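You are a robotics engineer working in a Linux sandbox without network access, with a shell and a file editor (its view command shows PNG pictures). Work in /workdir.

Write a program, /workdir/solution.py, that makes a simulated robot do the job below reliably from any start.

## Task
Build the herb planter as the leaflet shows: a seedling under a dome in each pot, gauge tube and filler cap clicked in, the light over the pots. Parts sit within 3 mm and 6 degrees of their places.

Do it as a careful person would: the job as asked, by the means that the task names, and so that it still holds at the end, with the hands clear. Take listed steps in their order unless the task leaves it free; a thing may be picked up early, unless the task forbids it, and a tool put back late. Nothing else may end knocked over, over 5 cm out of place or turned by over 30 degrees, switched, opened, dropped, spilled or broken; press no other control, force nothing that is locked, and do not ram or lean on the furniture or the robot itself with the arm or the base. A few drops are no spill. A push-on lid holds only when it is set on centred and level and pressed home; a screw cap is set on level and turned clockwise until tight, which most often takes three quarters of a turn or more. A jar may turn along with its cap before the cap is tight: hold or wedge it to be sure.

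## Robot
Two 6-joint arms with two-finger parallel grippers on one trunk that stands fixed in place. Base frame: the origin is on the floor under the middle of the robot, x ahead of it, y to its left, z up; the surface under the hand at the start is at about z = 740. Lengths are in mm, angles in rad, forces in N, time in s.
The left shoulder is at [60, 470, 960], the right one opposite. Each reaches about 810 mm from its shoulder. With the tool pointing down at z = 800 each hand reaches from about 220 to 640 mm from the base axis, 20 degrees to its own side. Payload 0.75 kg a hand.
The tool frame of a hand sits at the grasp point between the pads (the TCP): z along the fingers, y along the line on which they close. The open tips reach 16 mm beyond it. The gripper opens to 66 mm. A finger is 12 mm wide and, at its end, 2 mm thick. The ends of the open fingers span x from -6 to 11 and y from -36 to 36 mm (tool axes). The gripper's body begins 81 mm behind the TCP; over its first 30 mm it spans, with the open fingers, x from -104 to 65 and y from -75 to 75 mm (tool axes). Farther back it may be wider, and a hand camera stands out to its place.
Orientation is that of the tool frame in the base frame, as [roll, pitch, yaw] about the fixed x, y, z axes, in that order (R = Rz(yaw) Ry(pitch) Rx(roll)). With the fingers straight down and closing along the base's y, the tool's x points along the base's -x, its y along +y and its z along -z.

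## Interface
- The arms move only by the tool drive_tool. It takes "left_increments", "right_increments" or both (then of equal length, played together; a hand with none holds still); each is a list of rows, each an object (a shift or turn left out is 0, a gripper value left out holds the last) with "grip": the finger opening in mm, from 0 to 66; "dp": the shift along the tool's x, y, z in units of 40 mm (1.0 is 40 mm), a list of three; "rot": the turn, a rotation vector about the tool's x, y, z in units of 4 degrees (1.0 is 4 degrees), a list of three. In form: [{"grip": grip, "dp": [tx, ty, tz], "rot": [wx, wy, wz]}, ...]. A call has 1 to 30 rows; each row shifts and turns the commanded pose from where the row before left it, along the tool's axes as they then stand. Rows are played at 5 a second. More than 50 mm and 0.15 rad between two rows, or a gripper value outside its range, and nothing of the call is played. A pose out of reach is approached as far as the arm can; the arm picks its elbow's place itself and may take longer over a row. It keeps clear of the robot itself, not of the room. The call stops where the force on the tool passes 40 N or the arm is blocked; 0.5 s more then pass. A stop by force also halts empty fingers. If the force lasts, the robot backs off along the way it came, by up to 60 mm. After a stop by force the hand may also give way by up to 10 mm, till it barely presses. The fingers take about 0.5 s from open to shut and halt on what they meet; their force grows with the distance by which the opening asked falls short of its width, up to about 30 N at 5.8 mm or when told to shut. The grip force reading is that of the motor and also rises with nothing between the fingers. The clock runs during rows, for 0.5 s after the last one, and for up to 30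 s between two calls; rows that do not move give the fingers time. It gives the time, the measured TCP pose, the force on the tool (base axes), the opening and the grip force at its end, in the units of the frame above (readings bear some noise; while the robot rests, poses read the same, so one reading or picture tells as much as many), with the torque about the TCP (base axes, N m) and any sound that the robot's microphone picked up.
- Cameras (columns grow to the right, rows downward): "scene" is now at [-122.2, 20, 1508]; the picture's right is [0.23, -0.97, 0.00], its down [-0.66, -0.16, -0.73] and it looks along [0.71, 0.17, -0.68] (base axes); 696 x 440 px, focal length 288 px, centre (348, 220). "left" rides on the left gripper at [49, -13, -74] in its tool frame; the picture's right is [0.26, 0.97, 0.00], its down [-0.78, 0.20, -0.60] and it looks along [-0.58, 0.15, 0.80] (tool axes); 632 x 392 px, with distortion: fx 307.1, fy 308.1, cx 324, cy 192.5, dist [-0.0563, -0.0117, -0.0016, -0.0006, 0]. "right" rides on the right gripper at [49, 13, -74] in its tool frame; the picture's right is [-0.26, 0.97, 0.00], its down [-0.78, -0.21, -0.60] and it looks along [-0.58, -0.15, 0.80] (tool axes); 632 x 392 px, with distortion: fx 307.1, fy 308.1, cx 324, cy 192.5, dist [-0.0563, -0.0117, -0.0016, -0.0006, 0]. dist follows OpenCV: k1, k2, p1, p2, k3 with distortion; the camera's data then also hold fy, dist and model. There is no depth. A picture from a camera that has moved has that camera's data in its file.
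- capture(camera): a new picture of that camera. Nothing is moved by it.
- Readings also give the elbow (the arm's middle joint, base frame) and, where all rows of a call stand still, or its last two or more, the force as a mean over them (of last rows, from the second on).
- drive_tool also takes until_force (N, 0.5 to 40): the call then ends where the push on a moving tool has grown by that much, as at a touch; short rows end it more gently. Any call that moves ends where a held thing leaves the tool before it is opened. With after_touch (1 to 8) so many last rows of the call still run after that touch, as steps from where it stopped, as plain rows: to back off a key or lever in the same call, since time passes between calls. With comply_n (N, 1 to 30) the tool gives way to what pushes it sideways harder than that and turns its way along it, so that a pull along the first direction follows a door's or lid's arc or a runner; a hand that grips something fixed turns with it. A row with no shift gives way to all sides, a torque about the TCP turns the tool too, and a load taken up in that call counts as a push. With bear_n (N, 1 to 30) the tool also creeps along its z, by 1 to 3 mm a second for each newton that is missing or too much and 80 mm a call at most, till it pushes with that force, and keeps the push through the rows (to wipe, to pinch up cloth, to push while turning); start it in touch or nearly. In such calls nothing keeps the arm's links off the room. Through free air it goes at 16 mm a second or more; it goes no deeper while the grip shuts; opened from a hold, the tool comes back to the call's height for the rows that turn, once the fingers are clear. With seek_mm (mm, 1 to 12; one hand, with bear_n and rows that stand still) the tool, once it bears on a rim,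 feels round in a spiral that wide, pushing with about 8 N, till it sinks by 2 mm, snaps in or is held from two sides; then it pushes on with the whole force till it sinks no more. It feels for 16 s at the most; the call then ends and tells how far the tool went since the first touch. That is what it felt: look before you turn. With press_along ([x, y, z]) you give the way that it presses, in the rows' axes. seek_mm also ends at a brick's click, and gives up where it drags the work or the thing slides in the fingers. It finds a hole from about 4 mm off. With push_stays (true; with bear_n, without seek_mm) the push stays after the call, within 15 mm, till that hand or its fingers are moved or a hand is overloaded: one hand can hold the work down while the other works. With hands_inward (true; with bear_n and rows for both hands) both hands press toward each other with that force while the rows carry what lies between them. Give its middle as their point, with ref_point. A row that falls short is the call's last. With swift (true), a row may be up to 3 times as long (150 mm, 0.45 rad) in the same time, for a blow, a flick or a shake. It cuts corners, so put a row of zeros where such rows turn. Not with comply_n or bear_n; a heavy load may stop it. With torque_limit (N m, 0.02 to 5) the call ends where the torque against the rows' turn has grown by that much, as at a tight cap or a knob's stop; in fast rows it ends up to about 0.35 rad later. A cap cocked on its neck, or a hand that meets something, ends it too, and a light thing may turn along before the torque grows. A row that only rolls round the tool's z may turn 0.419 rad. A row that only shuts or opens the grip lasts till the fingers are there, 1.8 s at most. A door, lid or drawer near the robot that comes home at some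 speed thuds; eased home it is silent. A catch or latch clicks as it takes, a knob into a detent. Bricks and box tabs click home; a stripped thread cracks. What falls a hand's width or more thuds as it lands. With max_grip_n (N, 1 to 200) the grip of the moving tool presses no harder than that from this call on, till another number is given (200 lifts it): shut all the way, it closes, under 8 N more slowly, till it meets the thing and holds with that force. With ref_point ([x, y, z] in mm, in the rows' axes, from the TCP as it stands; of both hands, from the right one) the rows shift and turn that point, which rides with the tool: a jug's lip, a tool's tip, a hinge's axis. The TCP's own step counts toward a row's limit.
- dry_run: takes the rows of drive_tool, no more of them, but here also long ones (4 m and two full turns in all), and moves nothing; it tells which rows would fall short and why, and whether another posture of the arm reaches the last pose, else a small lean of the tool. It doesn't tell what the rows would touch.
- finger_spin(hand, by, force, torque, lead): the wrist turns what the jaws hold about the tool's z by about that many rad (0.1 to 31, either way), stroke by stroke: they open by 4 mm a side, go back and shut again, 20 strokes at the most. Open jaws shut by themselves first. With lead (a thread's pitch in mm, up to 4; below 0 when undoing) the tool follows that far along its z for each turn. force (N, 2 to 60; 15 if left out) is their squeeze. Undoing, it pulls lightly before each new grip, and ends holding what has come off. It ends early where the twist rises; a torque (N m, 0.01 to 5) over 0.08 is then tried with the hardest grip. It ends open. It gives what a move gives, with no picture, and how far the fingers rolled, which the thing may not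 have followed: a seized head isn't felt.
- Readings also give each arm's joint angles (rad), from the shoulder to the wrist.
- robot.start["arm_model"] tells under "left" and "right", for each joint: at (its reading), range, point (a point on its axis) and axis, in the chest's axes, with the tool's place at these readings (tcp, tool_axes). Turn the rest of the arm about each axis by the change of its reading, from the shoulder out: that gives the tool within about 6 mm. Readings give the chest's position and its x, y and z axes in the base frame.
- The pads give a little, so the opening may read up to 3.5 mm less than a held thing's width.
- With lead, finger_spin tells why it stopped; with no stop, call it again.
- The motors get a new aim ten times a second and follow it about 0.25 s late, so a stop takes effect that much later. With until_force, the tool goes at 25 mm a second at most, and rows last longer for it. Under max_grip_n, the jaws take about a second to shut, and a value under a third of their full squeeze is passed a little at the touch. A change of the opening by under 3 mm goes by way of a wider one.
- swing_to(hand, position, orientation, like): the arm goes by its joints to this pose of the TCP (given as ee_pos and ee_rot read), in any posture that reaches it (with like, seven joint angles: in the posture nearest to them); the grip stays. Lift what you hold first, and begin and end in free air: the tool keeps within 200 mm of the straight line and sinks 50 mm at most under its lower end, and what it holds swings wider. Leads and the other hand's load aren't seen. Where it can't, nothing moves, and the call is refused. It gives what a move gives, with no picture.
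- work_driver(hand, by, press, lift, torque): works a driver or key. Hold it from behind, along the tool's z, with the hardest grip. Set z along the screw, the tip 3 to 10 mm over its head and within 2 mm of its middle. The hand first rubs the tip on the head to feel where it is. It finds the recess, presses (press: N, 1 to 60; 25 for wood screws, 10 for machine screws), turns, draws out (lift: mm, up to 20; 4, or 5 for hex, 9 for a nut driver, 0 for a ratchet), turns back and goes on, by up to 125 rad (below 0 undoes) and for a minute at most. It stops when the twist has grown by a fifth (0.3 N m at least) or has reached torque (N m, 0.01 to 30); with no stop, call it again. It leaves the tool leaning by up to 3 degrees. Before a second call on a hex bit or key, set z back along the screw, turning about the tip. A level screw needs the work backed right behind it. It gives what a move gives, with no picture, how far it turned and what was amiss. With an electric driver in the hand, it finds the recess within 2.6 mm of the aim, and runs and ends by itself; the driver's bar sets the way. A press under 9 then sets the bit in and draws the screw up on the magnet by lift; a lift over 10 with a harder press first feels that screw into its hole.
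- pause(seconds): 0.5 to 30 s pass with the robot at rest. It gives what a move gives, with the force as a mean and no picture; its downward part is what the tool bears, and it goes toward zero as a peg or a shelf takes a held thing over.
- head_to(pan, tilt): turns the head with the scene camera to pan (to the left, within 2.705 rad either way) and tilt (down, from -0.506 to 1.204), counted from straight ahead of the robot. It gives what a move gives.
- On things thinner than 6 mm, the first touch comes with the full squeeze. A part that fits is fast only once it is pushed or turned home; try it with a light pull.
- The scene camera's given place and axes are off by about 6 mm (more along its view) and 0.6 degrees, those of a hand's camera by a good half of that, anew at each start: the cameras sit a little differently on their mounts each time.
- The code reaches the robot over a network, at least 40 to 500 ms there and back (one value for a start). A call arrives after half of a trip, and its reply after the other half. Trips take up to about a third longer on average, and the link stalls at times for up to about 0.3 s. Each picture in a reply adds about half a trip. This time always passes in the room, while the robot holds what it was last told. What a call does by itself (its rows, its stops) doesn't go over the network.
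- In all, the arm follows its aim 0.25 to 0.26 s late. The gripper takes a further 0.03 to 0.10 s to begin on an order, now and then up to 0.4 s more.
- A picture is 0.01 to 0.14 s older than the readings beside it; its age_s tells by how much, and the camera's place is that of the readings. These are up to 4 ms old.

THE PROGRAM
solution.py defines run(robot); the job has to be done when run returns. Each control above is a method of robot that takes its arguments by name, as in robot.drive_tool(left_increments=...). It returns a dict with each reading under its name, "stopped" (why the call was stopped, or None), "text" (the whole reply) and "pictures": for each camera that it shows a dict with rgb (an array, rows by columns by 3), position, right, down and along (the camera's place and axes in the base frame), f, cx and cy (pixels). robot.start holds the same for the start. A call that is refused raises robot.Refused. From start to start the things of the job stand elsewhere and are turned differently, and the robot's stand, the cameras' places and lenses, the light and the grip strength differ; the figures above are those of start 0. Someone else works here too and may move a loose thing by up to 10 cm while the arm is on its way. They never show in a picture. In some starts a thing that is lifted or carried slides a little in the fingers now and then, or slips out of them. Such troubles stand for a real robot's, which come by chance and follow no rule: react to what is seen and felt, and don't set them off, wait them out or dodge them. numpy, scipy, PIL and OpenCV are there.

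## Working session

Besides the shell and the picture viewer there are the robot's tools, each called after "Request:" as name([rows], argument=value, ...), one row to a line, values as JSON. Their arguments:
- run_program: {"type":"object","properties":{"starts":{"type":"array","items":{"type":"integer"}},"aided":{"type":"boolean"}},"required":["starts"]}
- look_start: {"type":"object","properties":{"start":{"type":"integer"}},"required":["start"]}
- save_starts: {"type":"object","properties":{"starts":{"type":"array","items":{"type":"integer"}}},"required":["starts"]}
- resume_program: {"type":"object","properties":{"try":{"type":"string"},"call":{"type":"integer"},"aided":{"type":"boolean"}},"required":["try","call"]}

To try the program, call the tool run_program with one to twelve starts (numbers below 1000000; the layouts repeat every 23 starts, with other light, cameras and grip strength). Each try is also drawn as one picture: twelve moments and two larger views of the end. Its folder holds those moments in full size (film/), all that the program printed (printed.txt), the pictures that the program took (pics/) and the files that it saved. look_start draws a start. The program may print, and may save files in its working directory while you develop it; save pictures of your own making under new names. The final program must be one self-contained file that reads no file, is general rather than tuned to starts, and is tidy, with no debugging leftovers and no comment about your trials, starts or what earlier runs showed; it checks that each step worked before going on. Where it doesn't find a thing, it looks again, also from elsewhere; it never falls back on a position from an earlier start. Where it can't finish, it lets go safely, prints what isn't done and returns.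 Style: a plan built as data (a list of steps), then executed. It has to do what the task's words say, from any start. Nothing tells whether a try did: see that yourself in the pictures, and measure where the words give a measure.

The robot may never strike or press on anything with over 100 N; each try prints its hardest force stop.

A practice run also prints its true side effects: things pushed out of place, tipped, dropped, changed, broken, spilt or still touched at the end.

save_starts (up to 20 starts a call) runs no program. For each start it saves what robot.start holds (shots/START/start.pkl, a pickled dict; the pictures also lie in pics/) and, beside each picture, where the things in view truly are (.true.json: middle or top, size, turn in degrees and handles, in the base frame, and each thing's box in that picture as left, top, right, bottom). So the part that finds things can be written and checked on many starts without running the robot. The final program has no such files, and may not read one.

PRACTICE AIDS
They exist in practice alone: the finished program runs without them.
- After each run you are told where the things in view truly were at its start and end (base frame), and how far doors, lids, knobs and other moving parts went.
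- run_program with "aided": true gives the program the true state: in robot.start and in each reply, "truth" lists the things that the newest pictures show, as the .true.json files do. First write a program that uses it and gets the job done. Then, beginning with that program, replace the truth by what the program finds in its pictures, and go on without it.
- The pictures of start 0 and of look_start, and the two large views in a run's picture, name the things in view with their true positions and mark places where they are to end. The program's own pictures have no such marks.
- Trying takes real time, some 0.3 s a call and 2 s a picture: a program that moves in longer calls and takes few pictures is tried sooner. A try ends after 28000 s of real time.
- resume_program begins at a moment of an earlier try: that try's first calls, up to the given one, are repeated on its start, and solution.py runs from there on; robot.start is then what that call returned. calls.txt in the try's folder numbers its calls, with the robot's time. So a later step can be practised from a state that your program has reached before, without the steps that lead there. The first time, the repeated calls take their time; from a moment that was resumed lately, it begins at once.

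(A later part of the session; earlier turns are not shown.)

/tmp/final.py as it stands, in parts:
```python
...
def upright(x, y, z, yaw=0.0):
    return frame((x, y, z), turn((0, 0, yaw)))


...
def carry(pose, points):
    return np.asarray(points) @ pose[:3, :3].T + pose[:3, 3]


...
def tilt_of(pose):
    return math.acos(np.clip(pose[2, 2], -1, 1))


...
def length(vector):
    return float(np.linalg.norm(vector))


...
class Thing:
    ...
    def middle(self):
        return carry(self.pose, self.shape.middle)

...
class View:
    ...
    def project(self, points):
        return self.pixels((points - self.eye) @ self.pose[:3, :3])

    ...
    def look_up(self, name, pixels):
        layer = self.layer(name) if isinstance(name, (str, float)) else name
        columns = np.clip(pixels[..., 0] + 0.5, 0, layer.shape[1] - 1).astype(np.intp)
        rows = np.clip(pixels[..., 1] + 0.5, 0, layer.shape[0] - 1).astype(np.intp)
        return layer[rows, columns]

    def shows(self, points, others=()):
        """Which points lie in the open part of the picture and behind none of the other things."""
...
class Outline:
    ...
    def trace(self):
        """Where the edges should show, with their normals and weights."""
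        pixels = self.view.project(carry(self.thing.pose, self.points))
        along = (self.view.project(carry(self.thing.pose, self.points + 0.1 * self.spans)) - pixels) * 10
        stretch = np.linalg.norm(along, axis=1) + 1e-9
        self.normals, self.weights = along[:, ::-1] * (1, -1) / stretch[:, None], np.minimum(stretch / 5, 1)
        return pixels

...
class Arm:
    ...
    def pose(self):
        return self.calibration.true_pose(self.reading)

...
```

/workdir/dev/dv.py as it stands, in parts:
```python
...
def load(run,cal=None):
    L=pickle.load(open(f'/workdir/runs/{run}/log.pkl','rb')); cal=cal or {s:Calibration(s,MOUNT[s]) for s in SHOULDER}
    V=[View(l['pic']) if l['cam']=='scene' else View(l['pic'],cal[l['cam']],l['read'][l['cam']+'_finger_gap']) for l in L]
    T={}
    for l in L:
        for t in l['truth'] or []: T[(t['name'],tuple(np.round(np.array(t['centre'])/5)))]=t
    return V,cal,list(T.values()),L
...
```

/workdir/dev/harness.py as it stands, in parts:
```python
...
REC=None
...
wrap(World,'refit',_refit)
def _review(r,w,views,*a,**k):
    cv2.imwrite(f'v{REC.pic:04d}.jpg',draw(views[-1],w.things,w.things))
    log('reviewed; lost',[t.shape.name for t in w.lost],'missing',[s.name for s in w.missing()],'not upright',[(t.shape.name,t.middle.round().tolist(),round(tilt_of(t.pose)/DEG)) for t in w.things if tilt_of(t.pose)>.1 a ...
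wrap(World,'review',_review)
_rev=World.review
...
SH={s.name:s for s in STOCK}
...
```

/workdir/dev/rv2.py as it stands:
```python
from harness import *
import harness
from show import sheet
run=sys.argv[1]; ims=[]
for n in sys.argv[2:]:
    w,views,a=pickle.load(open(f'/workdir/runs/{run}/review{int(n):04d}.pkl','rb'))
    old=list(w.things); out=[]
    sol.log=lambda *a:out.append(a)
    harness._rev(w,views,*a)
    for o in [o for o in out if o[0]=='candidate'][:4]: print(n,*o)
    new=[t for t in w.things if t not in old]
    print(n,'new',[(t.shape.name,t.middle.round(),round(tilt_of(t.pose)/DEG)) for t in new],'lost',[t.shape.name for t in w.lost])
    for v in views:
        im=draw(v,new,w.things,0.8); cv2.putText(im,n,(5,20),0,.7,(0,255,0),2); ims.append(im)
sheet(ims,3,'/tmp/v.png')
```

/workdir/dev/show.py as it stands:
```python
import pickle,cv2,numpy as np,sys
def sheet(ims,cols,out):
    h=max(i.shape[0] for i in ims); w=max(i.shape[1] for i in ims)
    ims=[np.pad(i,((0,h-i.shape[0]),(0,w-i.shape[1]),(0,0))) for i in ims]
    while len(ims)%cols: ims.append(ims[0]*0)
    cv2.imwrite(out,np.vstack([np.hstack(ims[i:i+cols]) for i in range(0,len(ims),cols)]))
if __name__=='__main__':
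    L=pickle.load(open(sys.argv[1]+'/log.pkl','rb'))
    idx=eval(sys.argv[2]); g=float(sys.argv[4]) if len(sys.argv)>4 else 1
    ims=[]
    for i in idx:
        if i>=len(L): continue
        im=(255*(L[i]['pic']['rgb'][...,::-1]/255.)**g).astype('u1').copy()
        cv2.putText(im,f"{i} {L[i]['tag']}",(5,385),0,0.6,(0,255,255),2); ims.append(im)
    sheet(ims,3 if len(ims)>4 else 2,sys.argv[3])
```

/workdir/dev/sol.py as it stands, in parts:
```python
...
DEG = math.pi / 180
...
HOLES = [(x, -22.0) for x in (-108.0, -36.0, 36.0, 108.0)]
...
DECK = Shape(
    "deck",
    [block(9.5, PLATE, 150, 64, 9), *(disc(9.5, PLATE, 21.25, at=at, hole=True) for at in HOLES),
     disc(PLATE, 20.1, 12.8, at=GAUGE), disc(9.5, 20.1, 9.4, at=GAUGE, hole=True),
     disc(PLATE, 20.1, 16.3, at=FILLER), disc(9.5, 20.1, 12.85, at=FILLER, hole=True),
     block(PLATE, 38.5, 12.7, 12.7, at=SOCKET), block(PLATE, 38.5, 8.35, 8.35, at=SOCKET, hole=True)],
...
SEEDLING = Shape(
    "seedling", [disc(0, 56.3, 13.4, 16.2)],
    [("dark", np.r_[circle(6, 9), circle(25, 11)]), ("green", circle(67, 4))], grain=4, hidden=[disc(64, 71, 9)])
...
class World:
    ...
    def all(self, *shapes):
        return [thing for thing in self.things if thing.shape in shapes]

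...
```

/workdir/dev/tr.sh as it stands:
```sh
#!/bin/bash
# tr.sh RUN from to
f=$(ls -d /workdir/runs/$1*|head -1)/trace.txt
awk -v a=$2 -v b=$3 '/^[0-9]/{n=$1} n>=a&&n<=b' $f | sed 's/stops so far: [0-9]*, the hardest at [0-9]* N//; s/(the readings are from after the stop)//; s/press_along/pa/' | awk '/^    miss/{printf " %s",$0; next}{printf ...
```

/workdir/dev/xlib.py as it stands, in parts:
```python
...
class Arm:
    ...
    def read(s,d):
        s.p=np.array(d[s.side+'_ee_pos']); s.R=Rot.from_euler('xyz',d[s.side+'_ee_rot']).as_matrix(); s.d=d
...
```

View /tmp/v.png

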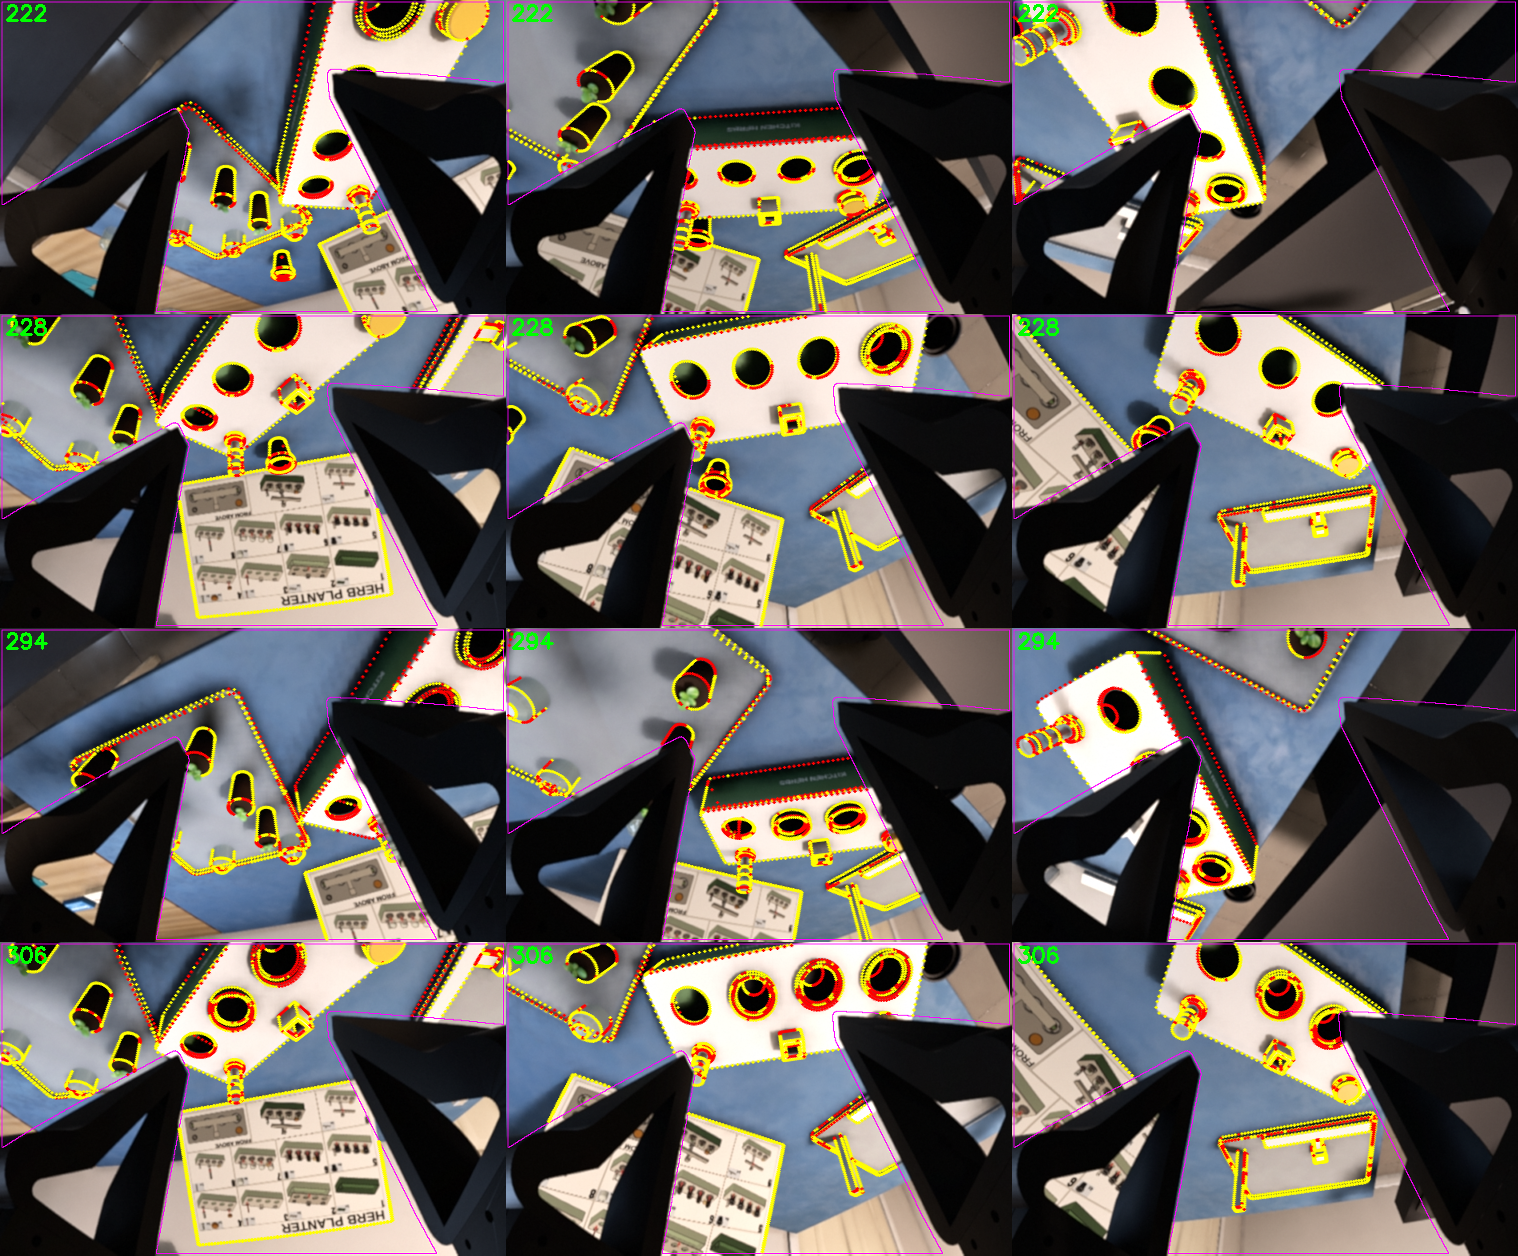

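```bash
cd /workdir/dev; python - <<'E'
import re
s=open('harness.py').read()
s=s.replace("def _review(r,w,views,*a,**k):\n","def _review(r,w,views,*a,**k):\n    if not REC: return\n")
open('harness.py','w').write(s)
E
python rv2.py 035_start86 222 228 300 306
```

```text
222 candidate pot [ 441.6 -108.3  826.6] 77 1.24 rating 0.42 seen 92
222 candidate pot [252.5  69.3 826.5] 77 1.03 rating 0.28 seen 90
222 candidate pot [450.9 -92.4 826. ] 78 0.91 rating 0.33 seen 123
222 candidate pot [ 429.2 -108.7  826. ] 77 0.86 rating 0.31 seen 130
222 new [] lost ['pot']
228 candidate pot [331.3 -78.7 758.2] 77 1.72 rating 0.59 seen 112
228 candidate pot [ 399.7 -140.7  758.3] 81 1.63 rating 0.67 seen 143
228 candidate pot [337.8 -84.6 760.3] 78 1.59 rating 0.45 seen 115
228 candidate pot [ 407.8 -147.9  758.7] 79 1.49 rating 0.62 seen 127
228 new [('pot', array([ 310., -143.,  760.]), 78)] lost []
300 candidate pot [ 487.  -132.1  761.5] 78 1.15 rating 0.52 seen 222
300 candidate pot [446.1 -94.3 826.3] 78 0.81 rating 0.22 seen 200
300 candidate pot [ 427.8 -101.2  824.7] 78 0.75 rating 0.22 seen 300
300 new [] lost ['pot']
306 candidate pot [331.9 -79.7 759.2] 77 1.77 rating 0.63 seen 95
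306 candidate pot [ 392.9 -136.4  759.3] 78 1.67 rating 0.72 seen 142
306 candidate pot [342.9 -89.3 760.8] 78 1.57 rating 0.39 seen 110
306 candidate pot [ 406.  -146.1  759.2] 79 1.46 rating 0.60 seen 123
306 new [('pot', array([ 393., -136.,  759.]), 78)] lost []
```

View /tmp/v.png

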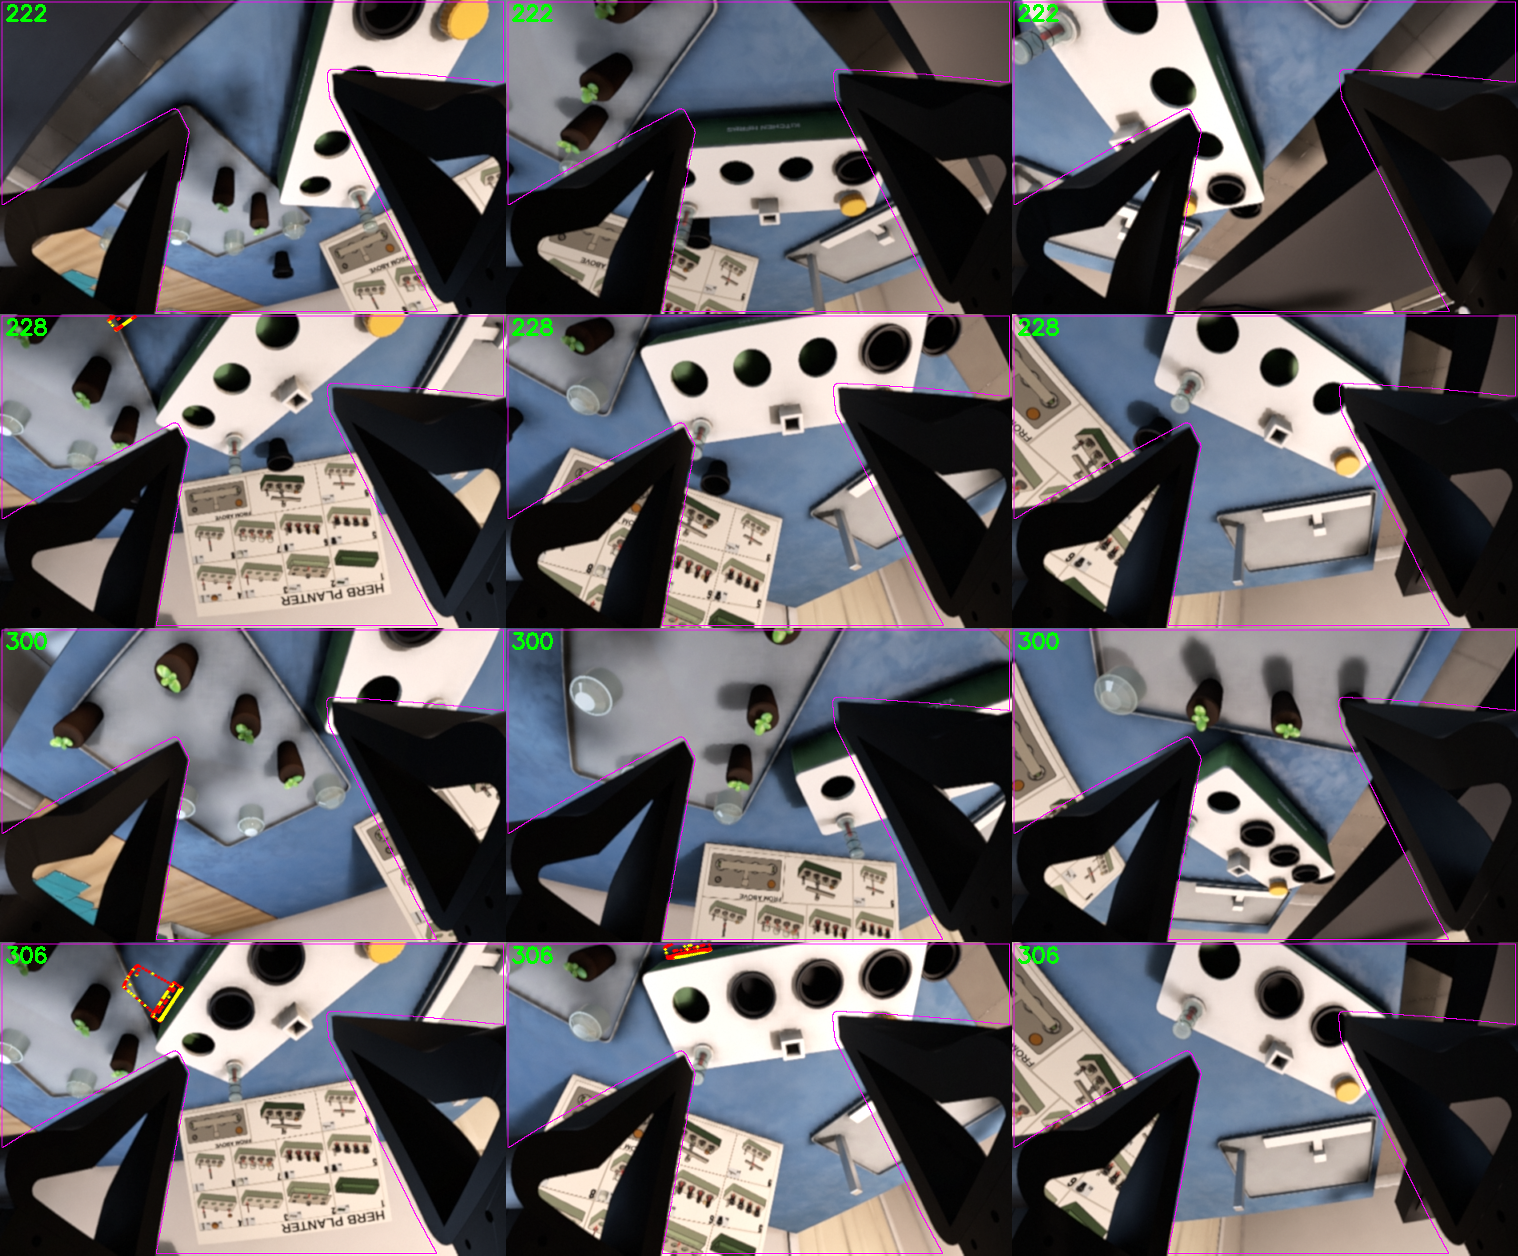

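```bash
cd /workdir/dev; ls ../runs/03[2-5]*/review*.pkl | wc -l; ls /tmp/pre | wc -l; cat > rv3.py <<'E'
from harness import *
import harness,glob
fs=sorted(glob.glob('/workdir/runs/03[3-5]*/review*.pkl'))[int(sys.argv[1])::2]
for f in fs:
    try: w,views,a=pickle.load(open(f,'rb'))
    except Exception as e: print(f,'unreadable'); continue
    if all(t is w.base for t in w.lost): continue
    old=list(w.things); out=[]; lost=[t.shape.name for t in w.lost]
    sol.log=lambda *a:out.append(a)
    t0=time.process_time(); harness._rev(w,views,*a)
    new=[t for t in w.things if t not in old]
    res=[]
    for t in new:
        c=[o for o in out if o[0]=='candidate' and length(o[2]-t.middle)<1]
        res.append((t.shape.name,t.middle.round().astype(int).tolist(),round(tilt_of(t.pose)/DEG),c[0][4] if c else 'seated'))
    print(f[14:-4],lost,'%.0fs'%(time.process_time()-t0),res,flush=True)
E
(python rv3.py 0 > /tmp/r0.txt &  python rv3.py 1 > /tmp/r1.txt; wait); sort /tmp/r0.txt /tmp/r1.txt | grep -v "\[\]$" | cut -c1-200; sort /tmp/r0.txt /tmp/r1.txt | grep "\[\]$" | cut -c1-60 | tr '\n' ';'
```

```text
150
159
033_start46/review0060 ['post'] 3s [('post', [578, 73, 810], 180, '2.28 rating 0.85 seen 169')]
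033_start46/review0723 ['post'] 5s [('post', [607, 249, 823], 180, '2.42 rating 0.88 seen 219')]
033_start61/review0345 ['deck', 'lamp', 'post', 'dome'] 29s [('lamp', [448, 353, 756], 1, '2.48 rating 0.99 seen 357')]
033_start61/review0352 ['deck', 'pot'] 33s [('pot', [451, 139, 786], 20, 'seated')]
033_start61/review0359 ['dome'] 12s [('post', [613, 361, 807], 180, '2.75 rating 1.04 seen 215')]
033_start61/review0383 ['dome'] 8s [('dome', [367, 462, 766], 0, '2.34 rating 0.80 seen 210')]
033_start61/review0389 ['dome', 'dome'] 4s [('dome', [900, 246, 761], 89, '2.02 rating 0.71 seen 69')]
033_start61/review0481 ['deck', 'pot'] 13s [('pot', [367, 5, 790], 10, 'seated')]
033_start63/review0448 ['dome'] 2s [('dome', [325, 32, 829], 5, 'seated')]
033_start65/review0066 ['gauge tube'] 4s [('gauge tube', [635, 351, 768], 94, '1.77 rating 0.75 seen 57')]
033_start65/review0072 ['gauge tube'] 3s [('gauge tube', [546, -75, 769], 179, '1.68 rating 0.76 seen 150')]
033_start65/review0543 ['gauge tube'] 9s [('gauge tube', [343, -265, 756], 94, '1.98 rating 0.74 seen 64')]
034_start70/review0473 ['seedling'] 2s [('seedling', [763, -195, 776], 0, '2.87 rating 1.10 seen 133')]
034_start71/review0434 ['seedling'] 1s [('seedling', [276, 34, 802], 0, 'seated')]
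034_start71/review0440 ['seedling'] 9s [('seedling', [530, -71, 753], 88, '1.76 rating 0.73 seen 94')]
034_start71/review0447 ['dome'] 7s [('dome', [578, 7, 761], 0, '2.61 rating 0.94 seen 228')]
034_start71/review0476 ['seedling'] 5s [('seedling', [356, -455, 776], 0, '2.20 rating 0.84 seen 90')]
034_start72/review0630 ['post'] 5s [('post', [596, 362, 751], 90, '2.84 rating 1.11 seen 114')]
034_start72/review0638 ['post'] 8s [('post', [595, 362, 752], 90, '2.89 rating 1.11 seen 200')]
034_start72/review0646 ['post'] 7s [('post', [596, 362, 752], 90, '2.89 rating 1.10 seen 200')]
034_start73/review0416 ['seedling'] 3s [('seedling', [317, -30, 796], 6, 'seated')]
034_start74/review0490 ['dome'] 6s [('dome', [548, -49, 761], 0, '2.17 rating 0.89 seen 214')]
034_start74/review0498 ['dome'] 6s [('dome', [548, -50, 761], 0, '2.41 rating 0.92 seen 216')]
034_start74/review0506 ['dome'] 6s [('dome', [548, -49, 761], 0, '2.19 rating 0.93 seen 214')]
034_start74/review0514 ['dome'] 6s [('dome', [548, -50, 761], 0, '2.41 rating 0.93 seen 215')]
034_start74/review0522 ['dome'] 6s [('dome', [548, -49, 761], 0, '2.38 rating 0.90 seen 216')]
034_start74/review0530 ['dome'] 6s [('dome', [548, -49, 761], 0, '2.40 rating 0.89 seen 217')]
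034_start74/review0538 ['dome'] 6s [('dome', [548, -49, 761], 0, '2.19 rating 0.90 seen 215')]
034_start74/review0546 ['dome'] 6s [('dome', [548, -49, 761], 0, '2.40 rating 0.91 seen 216')]
034_start74/review0554 ['dome'] 6s [('dome', [548, -49, 761], 0, '2.35 rating 0.87 seen 216')]
034_start74/review0562 ['dome'] 6s [('dome', [548, -50, 761], 0, '2.40 rating 0.92 seen 216')]
034_start74/review0570 ['dome'] 6s [('dome', [548, -49, 761], 0, '2.40 rating 0.92 seen 216')]
034_start75/review0384 ['seedling'] 5s [('seedling', [316, -111, 802], 0, 'seated')]
034_start75/review0391 ['seedling'] 3s [('seedling', [324, 23, 807], 11, 'seated')]
034_start75/review0398 ['seedling'] 2s [('seedling', [319, 33, 802], 0, 'seated')]
034_start75/review0411 ['seedling'] 3s [('seedling', [319, 33, 802], 0, 'seated')]
034_start75/review0453 ['seedling'] 3s [('seedling', [318, 33, 802], 0, 'seated')]
034_start75/review0495 ['seedling'] 5s [('seedling', [343, -224, 759], 87, '2.23 rating 0.89 seen 133')]
034_start76/review0350 ['seedling'] 1s [('seedling', [299, 27, 802], 0, 'seated')]
034_start79/review0386 ['seedling'] 7s [('seedling', [315, -63, 805], 9, 'seated')]
035_start85/review0385 ['seedling'] 10s [('seedling', [245, -177, 776], 0, '2.46 rating 0.95 seen 119')]
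035_start85/review0401 ['seedling'] 4s [('seedling', [320, 68, 795], 2, 'seated')]
035_start85/review0492 ['seedling'] 2s [('seedling', [318, 1, 802], 0, 'seated')]
035_start86/review0228 ['pot'] 10s [('pot', [310, -143, 760], 78, '1.46 rating 0.77 seen 28')]
035_start86/review0306 ['pot'] 5s [('pot', [393, -136, 759], 78, '1.67 rating 0.72 seen 142')]
035_start88/review0864 ['deck', 'gauge tube'] 22s [('gauge tube', [391, -271, 755], 94, '2.03 rating 0.82 seen 20')]
033_start46/review0048 ['post'] 3s [];033_start46/review0054 ['post'] 4s [];033_start46/review0717 ['post'] 2s [];033_start61/review0339 ['deck', 'lamp', 'pot', 'post', 'dome;033_start61/review0365 ['dome'] 6s [];033_start61/review0371 ['dome'] 5s [];033_start61/review0377 ['dome'] 6s [];033_start61/review0425 ['deck', 'pot'] 25s [];033_start65/review0048 ['gauge tube'] 4s [];033_start65/review0054 ['gauge tube'] 5s [];033_start65/review0060 ['gauge tube'] 4s [];033_start65/review0531 ['gauge tube'] 6s [];033_start65/review0537 ['gauge tube'] 5s [];033_start65/review0550 ['gauge tube'] 3s [];034_start71/review0422 ['seedling'] 10s [];034_start71/review0428 ['seedling'] 9s [];034_start71/review0470 ['seedling'] 3s [];034_start73/review0395 ['seedling'] 8s [];034_start73/review0402 ['seedling'] 6s [];034_start73/review0409 ['seedling'] 5s [];034_start73/review0422 ['seedling'] 1s [];034_start73/review0429 ['seedling'] 1s [];034_start73/review0435 ['seedling'] 1s [];034_start73/review0442 ['seedling'] 1s [];034_start73/review0448 ['seedling'] 3s [];034_start73/review0455 ['seedling'] 1s [];034_start73/review0462 ['seedling'] 0s [];034_start73/review0469 ['seedling'] 1s [];034_start73/review0475 ['seedling'] 1s [];034_start73/review0482 ['seedling'] 1s [];034_start73/review0488 ['seedling'] 1s [];034_start73/review0495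 ['seedling'] 1s [];034_start73/review0501 ['seedling'] 1s [];034_start73/review0508 ['seedling'] 1s [];034_start73/review0515 ['seedling'] 1s [];034_start75/review0378 ['seedling'] 10s [];034_start75/review0404 ['seedling'] 1s [];035_start85/review0486 ['seedling'] 7s [];035_start86/review0222 ['pot'] 10s [];035_start86/review0294 ['pot'] 5s [];035_start86/review0300 ['pot'] 4s [];035_start88/review0851 ['deck', 'gauge tube'] 18s [];035_start88/review0857 ['deck', 'gauge tube'] 19s [];
```

```bash
cd /workdir/dev; grep -h "candidate gauge tube" /tmp/pre/*.log | awk '$(NF-5)>45' | awk '$(NF-2)>0.7' | cut -c1-100 | head -20; cat > tcol.py <<'E'
from harness import *
import glob,re,collections
def cols(views,thing,things):
    out=[]
    for colour,marks in thing.shape.marks:
        p=carry(thing.pose,marks)
        m=np.concatenate([v.look_up(colour.removeprefix('not '),v.project(p[v.shows(p,[o for o in things if o is not thing])]))/255 for v in views])
        out.append((colour,len(m),round(float(m.mean()),2) if len(m) else None))
    return out
if __name__=='__main__':
  for run in sorted(glob.glob('/workdir/runs/03[45]_*')):
    n=None; res=[]
    for l in open(run+'/trace.txt'):
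        if l[0].isdigit(): n=int(l.split()[0])
        m=re.match(r'\s+verdict (seedling) (\d) rating (\S+) (\w+)',l)
        if m and os.path.exists(f'{run}/v{n:04d}.pkl') and not os.path.exists(f'{run}/review{n:04d}.pkl'):
            v,T=pickle.load(open(f'{run}/v{n:04d}.pkl','rb')); T=[Thing(SH[a],p) for a,p in T]
            deck=[t for t in T if t.shape is DECK][0]
            seat=deck.pose@upright(*HOLES[int(m[2])-1],-26)
            t=min((t for t in T if t.shape is SEEDLING),key=lambda t:length(t.pose[:3,3]-seat[:3,3]))
            c=cols([v],t,T); res.append(f'{m[3]}{m[4][0]} d{c[0][1]}:{c[0][2]} g{c[1][1]}:{c[1][2]}')
    print(run[-11:],' | '.join(res[:6]))
E
python tcol.py
```

```text
candidate gauge tube [ 559.2 -426.5  749.9] 94 2.33 rating 1.01 seen 322
candidate gauge tube [ 559.7 -427.   750.2] 93 2.27 rating 0.97 seen 345
034_start69 0.85T d4:1.0 g6:1.0 | 0.89T d10:0.87 g6:1.0 | 0.93T d12:0.57 g6:1.0 | 0.92T d12:0.51 g6:1.0
034_start70 0.83T d3:0.7 g6:1.0 | 0.76T d10:0.92 g6:1.0 | 0.81T d12:0.38 g6:1.0 | 0.78T d12:0.58 g6:1.0
034_start71 0.86T d10:0.79 g6:1.0 | 0.27F d10:1.0 g6:0.0 | 0.02F d9:1.0 g6:0.0
034_start72 0.93T d9:0.76 g6:1.0 | 0.76T d10:0.93 g6:1.0 | 0.89T d10:0.82 g6:1.0 | 0.82T d10:0.89 g6:1.0
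034_start73 0.79T d3:1.0 g6:1.0 | 0.10F d10:1.0 g6:0.0 | 0.38F d7:0.57 g6:0.0
034_start74 0.61T d12:0.67 g6:1.0 | 0.81T d10:0.82 g6:1.0 | 0.98T d10:0.92 g6:1.0 | 0.89T d12:0.35 g6:1.0
034_start75 0.40F d2:0.91 g6:0.0 | 0.44F d10:0.96 g6:0.0
034_start76 0.18F d11:1.0 g6:0.77 | 0.16F d10:1.0 g6:0.0
034_start77 0.83T d3:0.67 g6:1.0 | 0.82T d10:0.91 g6:1.0 | 0.77T d10:0.92 g6:1.0 | 0.90T d12:0.63 g6:1.0
034_start78 0.79T d3:0.75 g6:1.0 | 0.74T d4:0.82 g6:1.0 | 0.77T d10:0.81 g6:1.0 | 0.88T d12:0.37 g6:1.0
034_start79 0.19F d10:1.0 g6:1.0 | 0.46F d8:0.57 g6:0.0 | 0.63T d8:0.71 g6:1.0
034_start80 0.76T d3:1.0 g6:1.0 | 0.93T d10:0.92 g6:1.0 | 0.88T d10:0.91 g6:0.99 | 0.74T d12:0.74 g6:1.0
035_start81 0.81T d4:1.0 g6:1.0 | 0.84T d11:0.86 g6:1.0 | 0.91T d10:0.83 g6:1.0 | 0.90T d12:0.61 g6:1.0
035_start82 0.78T d3:0.67 g6:1.0 | 0.82T d10:0.92 g6:1.0 | 0.93T d9:0.86 g6:1.0 | 0.98T d12:0.37 g6:1.0
035_start83 0.84T d4:0.93 g6:1.0 | 0.88T d10:0.92 g6:1.0 | 0.91T d9:0.93 g6:1.0 | 0.96T d12:0.55 g6:1.0
035_start84 0.77T d10:0.97 g6:1.0 | 0.93T d12:0.27 g6:1.0 | 0.85T d4:0.88 g6:1.0 | 0.84T d10:0.8 g6:1.0
035_start85 0.95T d12:0.5 g6:1.0 | 0.80T d4:0.9 g6:0.94 | 0.90T d10:1.0 g6:1.0
035_start86 
035_start87 0.84T d3:1.0 g6:1.0 | 0.84T d9:0.85 g6:1.0 | 0.82T d10:0.89 g6:1.0 | 0.86T d12:0.58 g6:1.0
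035_start88 
035_start89 0.89T d4:0.81 g6:0.96 | 0.94T d10:0.92 g6:1.0 | 0.91T d10:0.91 g6:0.9 | 0.97F d12:0.48 g6:1.0 | 0.72T d9:0.85 g6:1.0
035_start90 0.81T d11:0.81 g6:1.0 | 0.82T d10:0.83 g6:1.0 | 0.89T d12:0.45 g6:1.0 | 0.89T d12:0.32 g6:1.0
035_start91 0.80T d9:0.8 g6:1.0 | 0.91T d10:0.93 g6:1.0 | 0.90T d12:0.74 g6:1.0 | 0.93T d12:0.57 g6:1.0
035_start97 0.92T d12:0.67 g6:1.0 | 0.84T d10:0.86 g6:1.0 | 0.92T d9:0.97 g6:1.0 | 0.95T d12:0.43 g6:1.0
```

```bash
cd /workdir/dev; ./tr.sh 035_start85 188 258 210 | grep -v "fit_seated\|lowered" | cut -c1-190
```

```text
188 424s r 25 [425.8 -15.3 810.6] F [0.7 1.4 1.6] gap 15.0 33.1 
189 capture right
 load gauge tube step [ 0.5 -0.1 -0.1] [ 0.3 -0.2 0.5] doubt [0.3 0.3 1. ] [0.3 0.2 0.6] rating 1.06 seen 133 vs truth 
190 426s r 7 [430.1 -18.8 807.6] F [-1.3 -1. 1.3] gap 15.0 33.1 miss [ 2.1 -4.4 -4.1] [-0.6 -0.1 -0.4]
191 428s r 4 [427.8 -14.8 803.3] F [-0.8 -1.9 1.8] gap 15.0 32.8 
192 430s r 9 {'bear_n': 3.0, 'pa': [0.14, -0.06, 0.99]} [429.5 -12.8 796.2] F [1.5 1.1 6. ] gap 15.0 33.1 
193 432s r 5 [429.3 -13. 796.2] F [2.6 1.8 3.5] gap 15.0 33.3 
194 433s r 3 [427.7 -14. 795.8] F [-1.1 -1.6 0.5] gap 33.0 0.0 
195 436s r 10 [427.7 -13.4 824.8] F [ 0.6 1.3 -5.1] gap 33.0 0.0 
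196 436s r 0 {'position': [427.7, -13.4, 839.8], 'orientation': [3.09, 0.13, -2.41]} [424.2 -17.3 825.2] F [-4.5 -6.1 -1.4] gap 33.0 0.1 
 route 0.6 gauge tube True left tilt 16 q [0.91, 0.91, 1.05, 0.05, 0.91, -0.16] [0.8, -0.01, 2.35, 0.26, 0.57, -0.73]
197 442s r 23 [ 174.5 -557.8 1020.8] F [ 3.2 -2.9 1.3] gap 33.0 0.0 
198 447s l 23 [409. 22.1 856.4] F [-1. 1.6 2.7] gap 65.8 0.1 
199 capture left
 refit gauge tube step [0. 0. 0.] [-0.3 0.4 0. ] doubt [0.1 0.1 0. ] [0.3 0.4 0.7] rating 1.11 seen 154 vs truth 
200 449s l 6 [428. -4.8 824.9] F [-5.7 7.3 1.7] gap 31.8 0.0 
201 451s l 7 [429. -11.4 826. ] F [-4.5 5.2 1. ] gap 31.8 0.0 miss [-0.6 -1.1 -3. ] [-0.1 -0.2 -0. ]
202 capture left
 refit gauge tube step [0. 0. 0.] [ 0.2 -0. 0. ] doubt [0.1 0.1 0. ] [0.2 0.2 0.5] rating 1.10 seen 208 vs truth 
203 453s l 6 [431.7 -11.1 826.9] F [ 2.2 -1.3 1.1] gap 31.8 0.1 miss [ 1.9 -0.8 4.9] [-0.4 -0.6 -0.1]
204 455s l 6 [429.3 -9.4 820.4] F [-5.6 5.8 0.3] gap 31.8 0.1 miss [-0.7 1. -2.1] [-0. 0.4 -0. ]
205 457s l 6 [430. -11.6 810.6] F [ 0.6 -0.8 2.5] gap 31.8 0.1 
206 459s l 6 [429. -9.1 792.7] F [-4.1 5.5 2.5] gap 31.8 0.1 
207 461s l 7 [431.6 -10.5 792.9] F [-3.4 5. 1.5] gap 31.8 0.1 miss [ 1.6 -0.3 -1.9] [ 0.1 -0.5 -0.1]
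208 463s l 7 [429.7 -10.9 793.8] F [-0.3 -0.4 0.6] gap 31.8 0.1 miss [-0.5 -0.6 -0.8] [-0.1 0.2 -0. ]
209 464s l 3 [429.3 -10.8 793.7] F [-2.9 3.8 1.5] gap 15.6 32.8 
210 466s l 9 [429.7 -13.6 817.9] F [ 0.9 -2. -3.1] gap 15.6 33.3 
211 471s l 16 [261.6 221.8 916.6] F [ 0.7 -1. 2.1] gap 15.6 33.5 
212 capture left
 load gauge tube step [ 0.1 2. -0. ] [-0.4 0.2 0.3] doubt [0.4 0.4 1. ] [0.3 0.2 0.6] rating 1.15 seen 146 vs truth 
 refit deck step [ 0. 0. -0.4] [-0.1 0.3 0. ] doubt [0.1 0.1 0.1] [0.2 0.2 0.3] rating 1.04 seen 248 vs truth 
213 473s l 6 [263.3 222.8 904.1] F [ 0.4 -0.2 2.4] gap 15.6 32.7 
214 475s l 6 [265.9 223.4 898.2] F [0.7 0.2 2. ] gap 15.6 33.2 miss [ 1.5 1.1 -0.1] [-0.1 -0.1 0.2]
215 capture left
 load gauge tube step [-0. 0.1 0. ] [ 0.9 0.1 -0.6] doubt [0.4 0.4 1. ] [0.3 0.2 0.5] rating 1.03 seen 148 vs truth 
 refit deck step [0. 0. 0.] [0.4 0.4 0. ] doubt [0.1 0.1 0.1] [0.2 0.2 0.3] rating 0.99 seen 260 vs truth 
216 477s l 7 [263.5 221.2 891.1] F [-0.8 1.2 2.6] gap 15.6 33.0 miss [-1.9 0.1 -0.7] [ 0.1 0.1 -0. ]
217 479s l 7 [265.9 220.6 891.1] F [0.3 1.6 1.4] gap 15.6 33.2 miss [ 0.9 -0.6 -0.6] [ 0.1 -0.2 0.1]
218 481s l 5 [264.1 221. 881.7] F [ 0. -1. 2.7] gap 15.6 33.0 
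219 482s l 5 [266.7 221.4 869.6] F [ 0.9 -0.2 4.1] gap 15.6 33.6 
220 484s l 7 [266.4 221.4 870.7] F [1. 1. 2.3] gap 15.6 33.2 miss [1.1 0. 0.8] [ 0.1 -0.4 0.6]
221 486s l 7 [265.6 221.6 868.9] F [0.3 0. 2.8] gap 15.6 32.8 miss [-0.3 0.1 -1.1] [-0.2 0.1 -0.2]
222 490s l 14 {'bear_n': 3.0, 'pa': [0.3, 0.03, 0.96]} [265.7 221.5 860.1] F [-0.5 0.2 4.1] gap 15.6 33.0 
 touched [-0.3 0. 2.3]
223 491s l 4 [265.1 222.3 859.7] F [ 1.7 -2. -2.1] gap 15.6 33.0 
 rested [-1.2 1.1 1.9]
224 493s l 3 [263.9 222.4 859.7] F [ 0.9 0.2 -3. ] gap 32.6 0.1 
225 495s l 10 [265.9 218.7 898.4] F [ 1.4 0.3 -4.1] gap 32.6 0.1 
226 496s l 0 {'position': [265.9, 218.7, 913.4], 'orientation': [-3.12, 0.3, 1.83]} [262.4 221.9 903.7] F [ 1. -1.1 -3.1] gap 32.6 0.0 
227 498s l 9 [261.3 219.3 926.6] F [-0.1 0.1 2.7] gap 32.6 0.1 
228 capture left
 refit deck step [0. 0. 0.] [-0.3 -0.5 0. ] doubt [0.1 0.1 0.1] [0.2 0.1 0.3] rating 1.08 seen 313 vs truth 
 verdict gauge tube rating 1.25 False
229 502s l 10 [ 277. 288.9 1023.9] F [ 4.5 -3.2 2.3] gap 65.6 0.1 
230 capture left
231 505s l 13 [ 209.2 266.9 1024.1] F [ 2.8 -2.8 2.3] gap 65.6 0.0 
232 capture left
233 509s l 16 [ 207.4 178.4 1026.1] F [-0.1 0.2 3. ] gap 65.6 0.0 
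234 capture left
 refit deck step [0. 0. 0.1] [-0. -0.2 0. ] doubt [0.1 0.1 0.1] [0.1 0.1 0.2] rating 1.04 seen 908 vs truth 
 verdict gauge tube rating 1.16 True
235 516s l 19 [262.3 216.6 911.7] F [-0.4 -0.8 3.2] gap 2.6 0.0 
236 518s l 6 [267.8 215.5 905.3] F [-0.4 -0.4 2.8] gap 2.6 0.0 miss [ 2.8 0.4 -0.3] [ 0.1 0.1 -0. ]
237 capture left
 refit deck step [ 0. 0. -0.] [0. 0.5 0. ] doubt [0.1 0.1 0.1] [0.2 0.1 0.4] rating 1.08 seen 181 vs truth 
238 520s l 7 [264.3 215.3 894.7] F [ 0.4 -0.2 1.9] gap 2.6 0.0 miss [-0.8 -0.4 1.1] [-0.1 -0. 0. ]
239 524s l 14 {'bear_n': 3.0, 'pa': [0.02, 0.02, 1.0]} [264.7 214.9 881. ] F [-1.3 1.7 11. ] gap 2.6 0.2 heard: snap
 poked [-0.6 -0.9 1.3]
240 525s l 4 [264.5 215. 881.1] F [ 1.6 -1.6 1. ] gap 2.6 0.9 
241 528s l 9 [263.4 215.1 909.5] F [ 0.2 -0.4 -4.5] gap 2.6 0.0 heard: pop
242 528s l 0 {'position': [263.4, 215.1, 924.5], 'orientation': [-3.12, 0.0, 1.81]} [260.5 218.4 913.2] F [ 0.3 -0.5 -4.3] gap 2.6 0.1 
243 530s l 6 [261.8 221.7 926.5] F [ 0.4 -0.6 2.1] gap 2.6 0.1 
244 capture left
 refit deck step [ 0. 0. -0.] [-0. -0.4 0. ] doubt [0.1 0.1 0.2] [0.3 0.1 0.5] rating 1.07 seen 139 vs truth 
 verdict gauge tube rating 1.23 False
245 534s l 10 [ 276.1 289.2 1022.4] F [ 3.2 -3.1 2.4] gap 66.0 0.0 
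246 capture left
247 537s l 13 [ 208.2 266.8 1024.6] F [ 2.6 -4.1 2.4] gap 66.0 0.0 
248 capture left
249 541s l 16 [ 208.2 177.5 1026.4] F [0.4 0. 2.8] gap 66.0 0.1 
250 capture left
 refit deck step [0. 0. 0.] [ 0. -0.3 0. ] doubt [0.1 0.1 0.1] [0.1 0.1 0.2] rating 1.01 seen 912 vs truth 
 verdict gauge tube rating 1.17 True
251 548s l 19 [264.1 217.1 912.6] F [-0.7 0.4 2.5] gap 1.2 0.1 
252 550s l 6 [265.9 214.8 905.6] F [-0.2 0.2 2.1] gap 1.2 0.0 miss [ 0.9 -0.2 -0. ] [ 0. 0.1 -0.1]
253 capture left
 refit deck step [0. 0. 0.] [0.1 0.5 0. ] doubt [0.1 0.1 0.1] [0.2 0.1 0.4] rating 1.08 seen 185 vs truth 
254 552s l 7 [264.8 215.9 893.3] F [ 0.4 -0.9 2.8] gap 1.2 0.0 miss [-0.3 0.3 -0.3] [-0.1 -0.1 0.2]
255 556s l 14 {'bear_n': 3.0, 'pa': [0.02, 0.03, 1.0]} [265.1 215.6 881. ] F [-0.6 0.3 9.1] gap 1.2 0.1 heard: snap
 poked [-0.1 -0.1 1.3]
256 557s l 4 [263.7 217.4 881.1] F [ 0.7 -0.7 -1.4] gap 1.2 0.0 
257 559s l 9 [264.1 215.9 910. ] F [ 1. -1.3 -3.9] gap 1.2 0.2 
258 560s l 0 {'position': [264.1, 215.9, 925.0], 'orientation': [-3.12, 0.0, 1.81]} [261. 219.3 914.2] F [ 1.1 0.2 -3.6] gap 1.2 0.0 
 CHECKPOINT gauge tube 258
 route 0.7 pot True left tilt 8 q [0.59, 0.91, 1.01, -0.01, 1.08, 0.07] [0.79, 0.24, 2.13, -0.06, 0.64, 0.28]
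```

```bash
cd /workdir/dev; for d in ../runs/03[45]_*; do echo -n "${d: -11}: "; awk '/CHECKPOINT float/{on=1} /CHECKPOINT gauge tube/{on=0} on&&/touched|pressed|poked|heard|CHECKPOINT/{ if ($0~/heard/) {match($0,/heard: [a-z]+/); printf "%s ", toupper(substr($0,RSTART+7,RLENGTH-7))} else if ($1=="CHECKPOINT") printf "| "; else {gsub(/[\[\]]/," "); printf "%s%s:%s ", substr($1,1,2), ($1=="pressed"? int($2):""), $NF}}' $d/trace.txt; echo; done
```

```text
034_start69: | to:6.7 pr8:2.4 po:3. pr10:3.3 SNAP pr16:1.8 | SNAP to:1.4 
034_start70: | to:7. pr8:4.9 pr8:4.9 po:3.2 SNAP pr10:2.4 | SNAP to:1.6 
034_start71: | to:1.2 po:3.2 pr10:2.9 SNAP pr16:1.9 | to:5.1 pr3:1.7 SNAP po:1.8 
034_start72: | to:2. po:3.4 pr10:3.1 SNAP pr16:2.2 | to:7.7 pr3:5.6 SNAP po:3.2 
034_start73: | to:1.9 po:3.1 pr10:2.8 SNAP pr16:1.8 | SNAP to:0.9 
034_start74: | to:5.2 pr8:1.6 po:3.4 pr10:3.3 SNAP pr16:2.2 | SNAP to:0.5 
034_start75: | to:2.8 SNAP | SNAP to:1. 
034_start76: | SNAP to:0.5 | to:5.7 pr3:2.6 SNAP po:2.3 
034_start77: | to:6.2 pr8:3.2 po:3.2 pr10:3.2 SNAP pr16:2. | to:4.9 pr3:3.1 SNAP po:1.4 
034_start78: | to:8.7 pr8:4.3 pr8:2.9 po:2.1 pr10:2.4 SNAP pr16:1.5 | SNAP to:1.2 
034_start79: | to:5.1 pr8:4.9 pr8:4.9 po:3.2 pr10:3.1 SNAP pr16:2.1 | SNAP to:1.3 
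034_start80: | to:4.4 pr8:4. pr8:4. po:3. pr10:3. SNAP pr16:2. | SNAP to:1.5 
035_start81: | to:7.5 pr8:4. pr8:3.2 po:2.8 pr10:2.4 SNAP pr16:1.5 | SNAP to:0.8 
035_start82: | to:4.1 pr8:3.3 po:3. pr10:2.7 pr16:2.5 SNAP pr22:1.7 | to:6.1 pr3:2.4 SNAP po:1.9 
035_start83: | to:0.6 po:3.5 pr10:3.4 SNAP pr16:2.2 | to:8.5 pr3:7.8 to:7.7 pr3:2.4 SNAP 
035_start84: | to:5.8 pr8:3.7 pr8:3.6 po:3.4 pr10:3.3 SNAP pr16:2.3 | SNAP to:0.2 
035_start85: | to:1.8 SNAP | to:2.3 SNAP po:1.3 POP SNAP po:1.3 
035_start86: | to:3.8 pr8:3.4 po:2.8 pr10:2.8 pr16:2.5 SNAP pr22:1.5 | SNAP to:0.8 
035_start87: | to:6.7 pr8:1.9 SNAP | to:2.3 SNAP 
035_start88: 
035_start89: | to:1.4 po:4.2 pr10:3.9 SNAP pr16:2.8 | to:6. SNAP pr3:0.5 
035_start90: | to:3.9 pr8:2.4 po:3.6 pr10:3.7 SNAP pr16:2.3 | SNAP to:1.7 
035_start91: | to:4.1 pr8:2.4 po:2.9 pr10:3. SNAP pr16:2. | SNAP to:-0.6 
035_start97: | to:2.8 po:2.3 pr10:2. SNAP pr16:1.1 | SNAP to:1. 
```

```bash
cd /workdir/dev; for d in ../runs/03[45]_*; do echo -n "${d: -11}: "; awk '/CHECKPOINT seedling/{n++} n>=4&&/touched|pressed|rested|TROUBLE|CHECKPOINT/{ if ($1=="TROUBLE") printf "TROUBLE "; else if ($1=="CHECKPOINT") printf "| "; else {gsub(/[\[\]]/," "); if ($1!="rested") printf "%s%s:%s ", substr($1,1,1), ($1=="pressed"? int($2):""), $NF}}' $d/trace.txt; echo; done | cut -c1-260
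```

```text
034_start69: | t:7.7 p6:2.3 | t:5.9 p6:2.4 | t:1.8 | t:2. | t:-0.1 | t:0.1 | | | 
034_start70: | t:6.7 p6:2.5 | t:10.7 p6:9.1 t:2.9 | t:6.2 p5:0.7 | t:8.3 p6:5.3 t:2.4 | t:24.1 p3:22.7 t:3.8 p3:2.4 | t:3.1 | | | | | 
034_start71: 
034_start72: | t:8.6 p6:2.7 | t:9.2 p6:8. t:7.8 p6:1.1 | t:1.1 | t:0.9 | TROUBLE TROUBLE TROUBLE t:21.8 p3:14.6 t:-1.9 | t:0. | | | 
034_start73: 
034_start74: | t:8.5 p6:4.3 p8:2.4 | t:7. p6:2.5 | t:0.4 | TROUBLE TROUBLE TROUBLE TROUBLE TROUBLE TROUBLE TROUBLE TROUBLE TROUBLE TROUBLE TROUBLE TROUBLE | 
034_start75: 
034_start76: 
034_start77: | t:0.6 | t:8.7 p6:2.1 | t:9.3 p6:4.4 p8:1.6 | t:1. | t:-0.6 | t:0.4 | | | 
034_start78: | t:6.9 p6:1. | t:7.5 p6:1.7 | t:-0.4 | t:1.9 | t:-0.4 | t:0.2 | | | 
034_start79: 
034_start80: | t:2.1 | t:7.4 p6:2.9 | t:8.4 p6:3.5 | t:0.7 | t:-0.3 | t:0.4 | | | 
035_start81: | t:7.7 p6:1.6 | t:8.1 p6:3.4 | t:1.5 | t:1. | t:-0.7 | t:-0.4 | | | 
035_start82: | t:8.4 p6:1.4 | t:8.7 p6:2. | t:5.7 p6:0.8 | t:0.2 | t:-0.5 | t:0.5 | | | 
035_start83: | t:9.2 p6:7.7 t:7.1 p6:1.4 | t:8.6 p6:4.1 p8:1.3 | t:7.7 p6:1. | t:0.3 | t:0.1 | t:0.3 | | | 
035_start84: | t:-0.7 | t:-0.5 | t:8. p6:5.7 t:8.3 p6:6.9 t:10.6 TROUBLE t:1. | t:12.9 p5:5.4 t:0.8 | t:1.2 | t:0.7 | | | 
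035_start85: 
035_start86: 
035_start87: | t:8.1 p6:2.1 | t:8.6 p6:2.9 | t:1.2 | t:7.5 p6:1.8 | t:-0.3 | t:0.4 | | | 
035_start88: 
035_start89: | t:8.3 p6:0.8 | t:8.3 p6:1.5 | t:-1.4 | t:5.1 p6:1.7 | t:-0.4 | t:0.6 | | | 
035_start90: | t:2. | t:7.5 p6:1.6 | t:-0.4 | t:1.2 | t:-1.1 | t:0.3 | | | 
035_start91: | TROUBLE t:2.5 | t:8.8 p6:5.9 t:7.5 p6:1.8 | t:7.9 p6:6. t:9.3 p6:6.7 t:9.2 p6:6.8 t:9.5 p6:6.5 t:8. p6:3.5 | t:9.2 p6:7.4 t:7. p6:4.8 t:8.9 p6:7.1 t:8. p6:7.3 t:8.2 p6:5.6 t:1.5 | t:0.6 | t:0.7 | | | 
035_start97: | t:0.7 | t:8.8 p6:1.9 | t:1.2 | t:1.3 | t:-1. | t:0.1 | | | 
```

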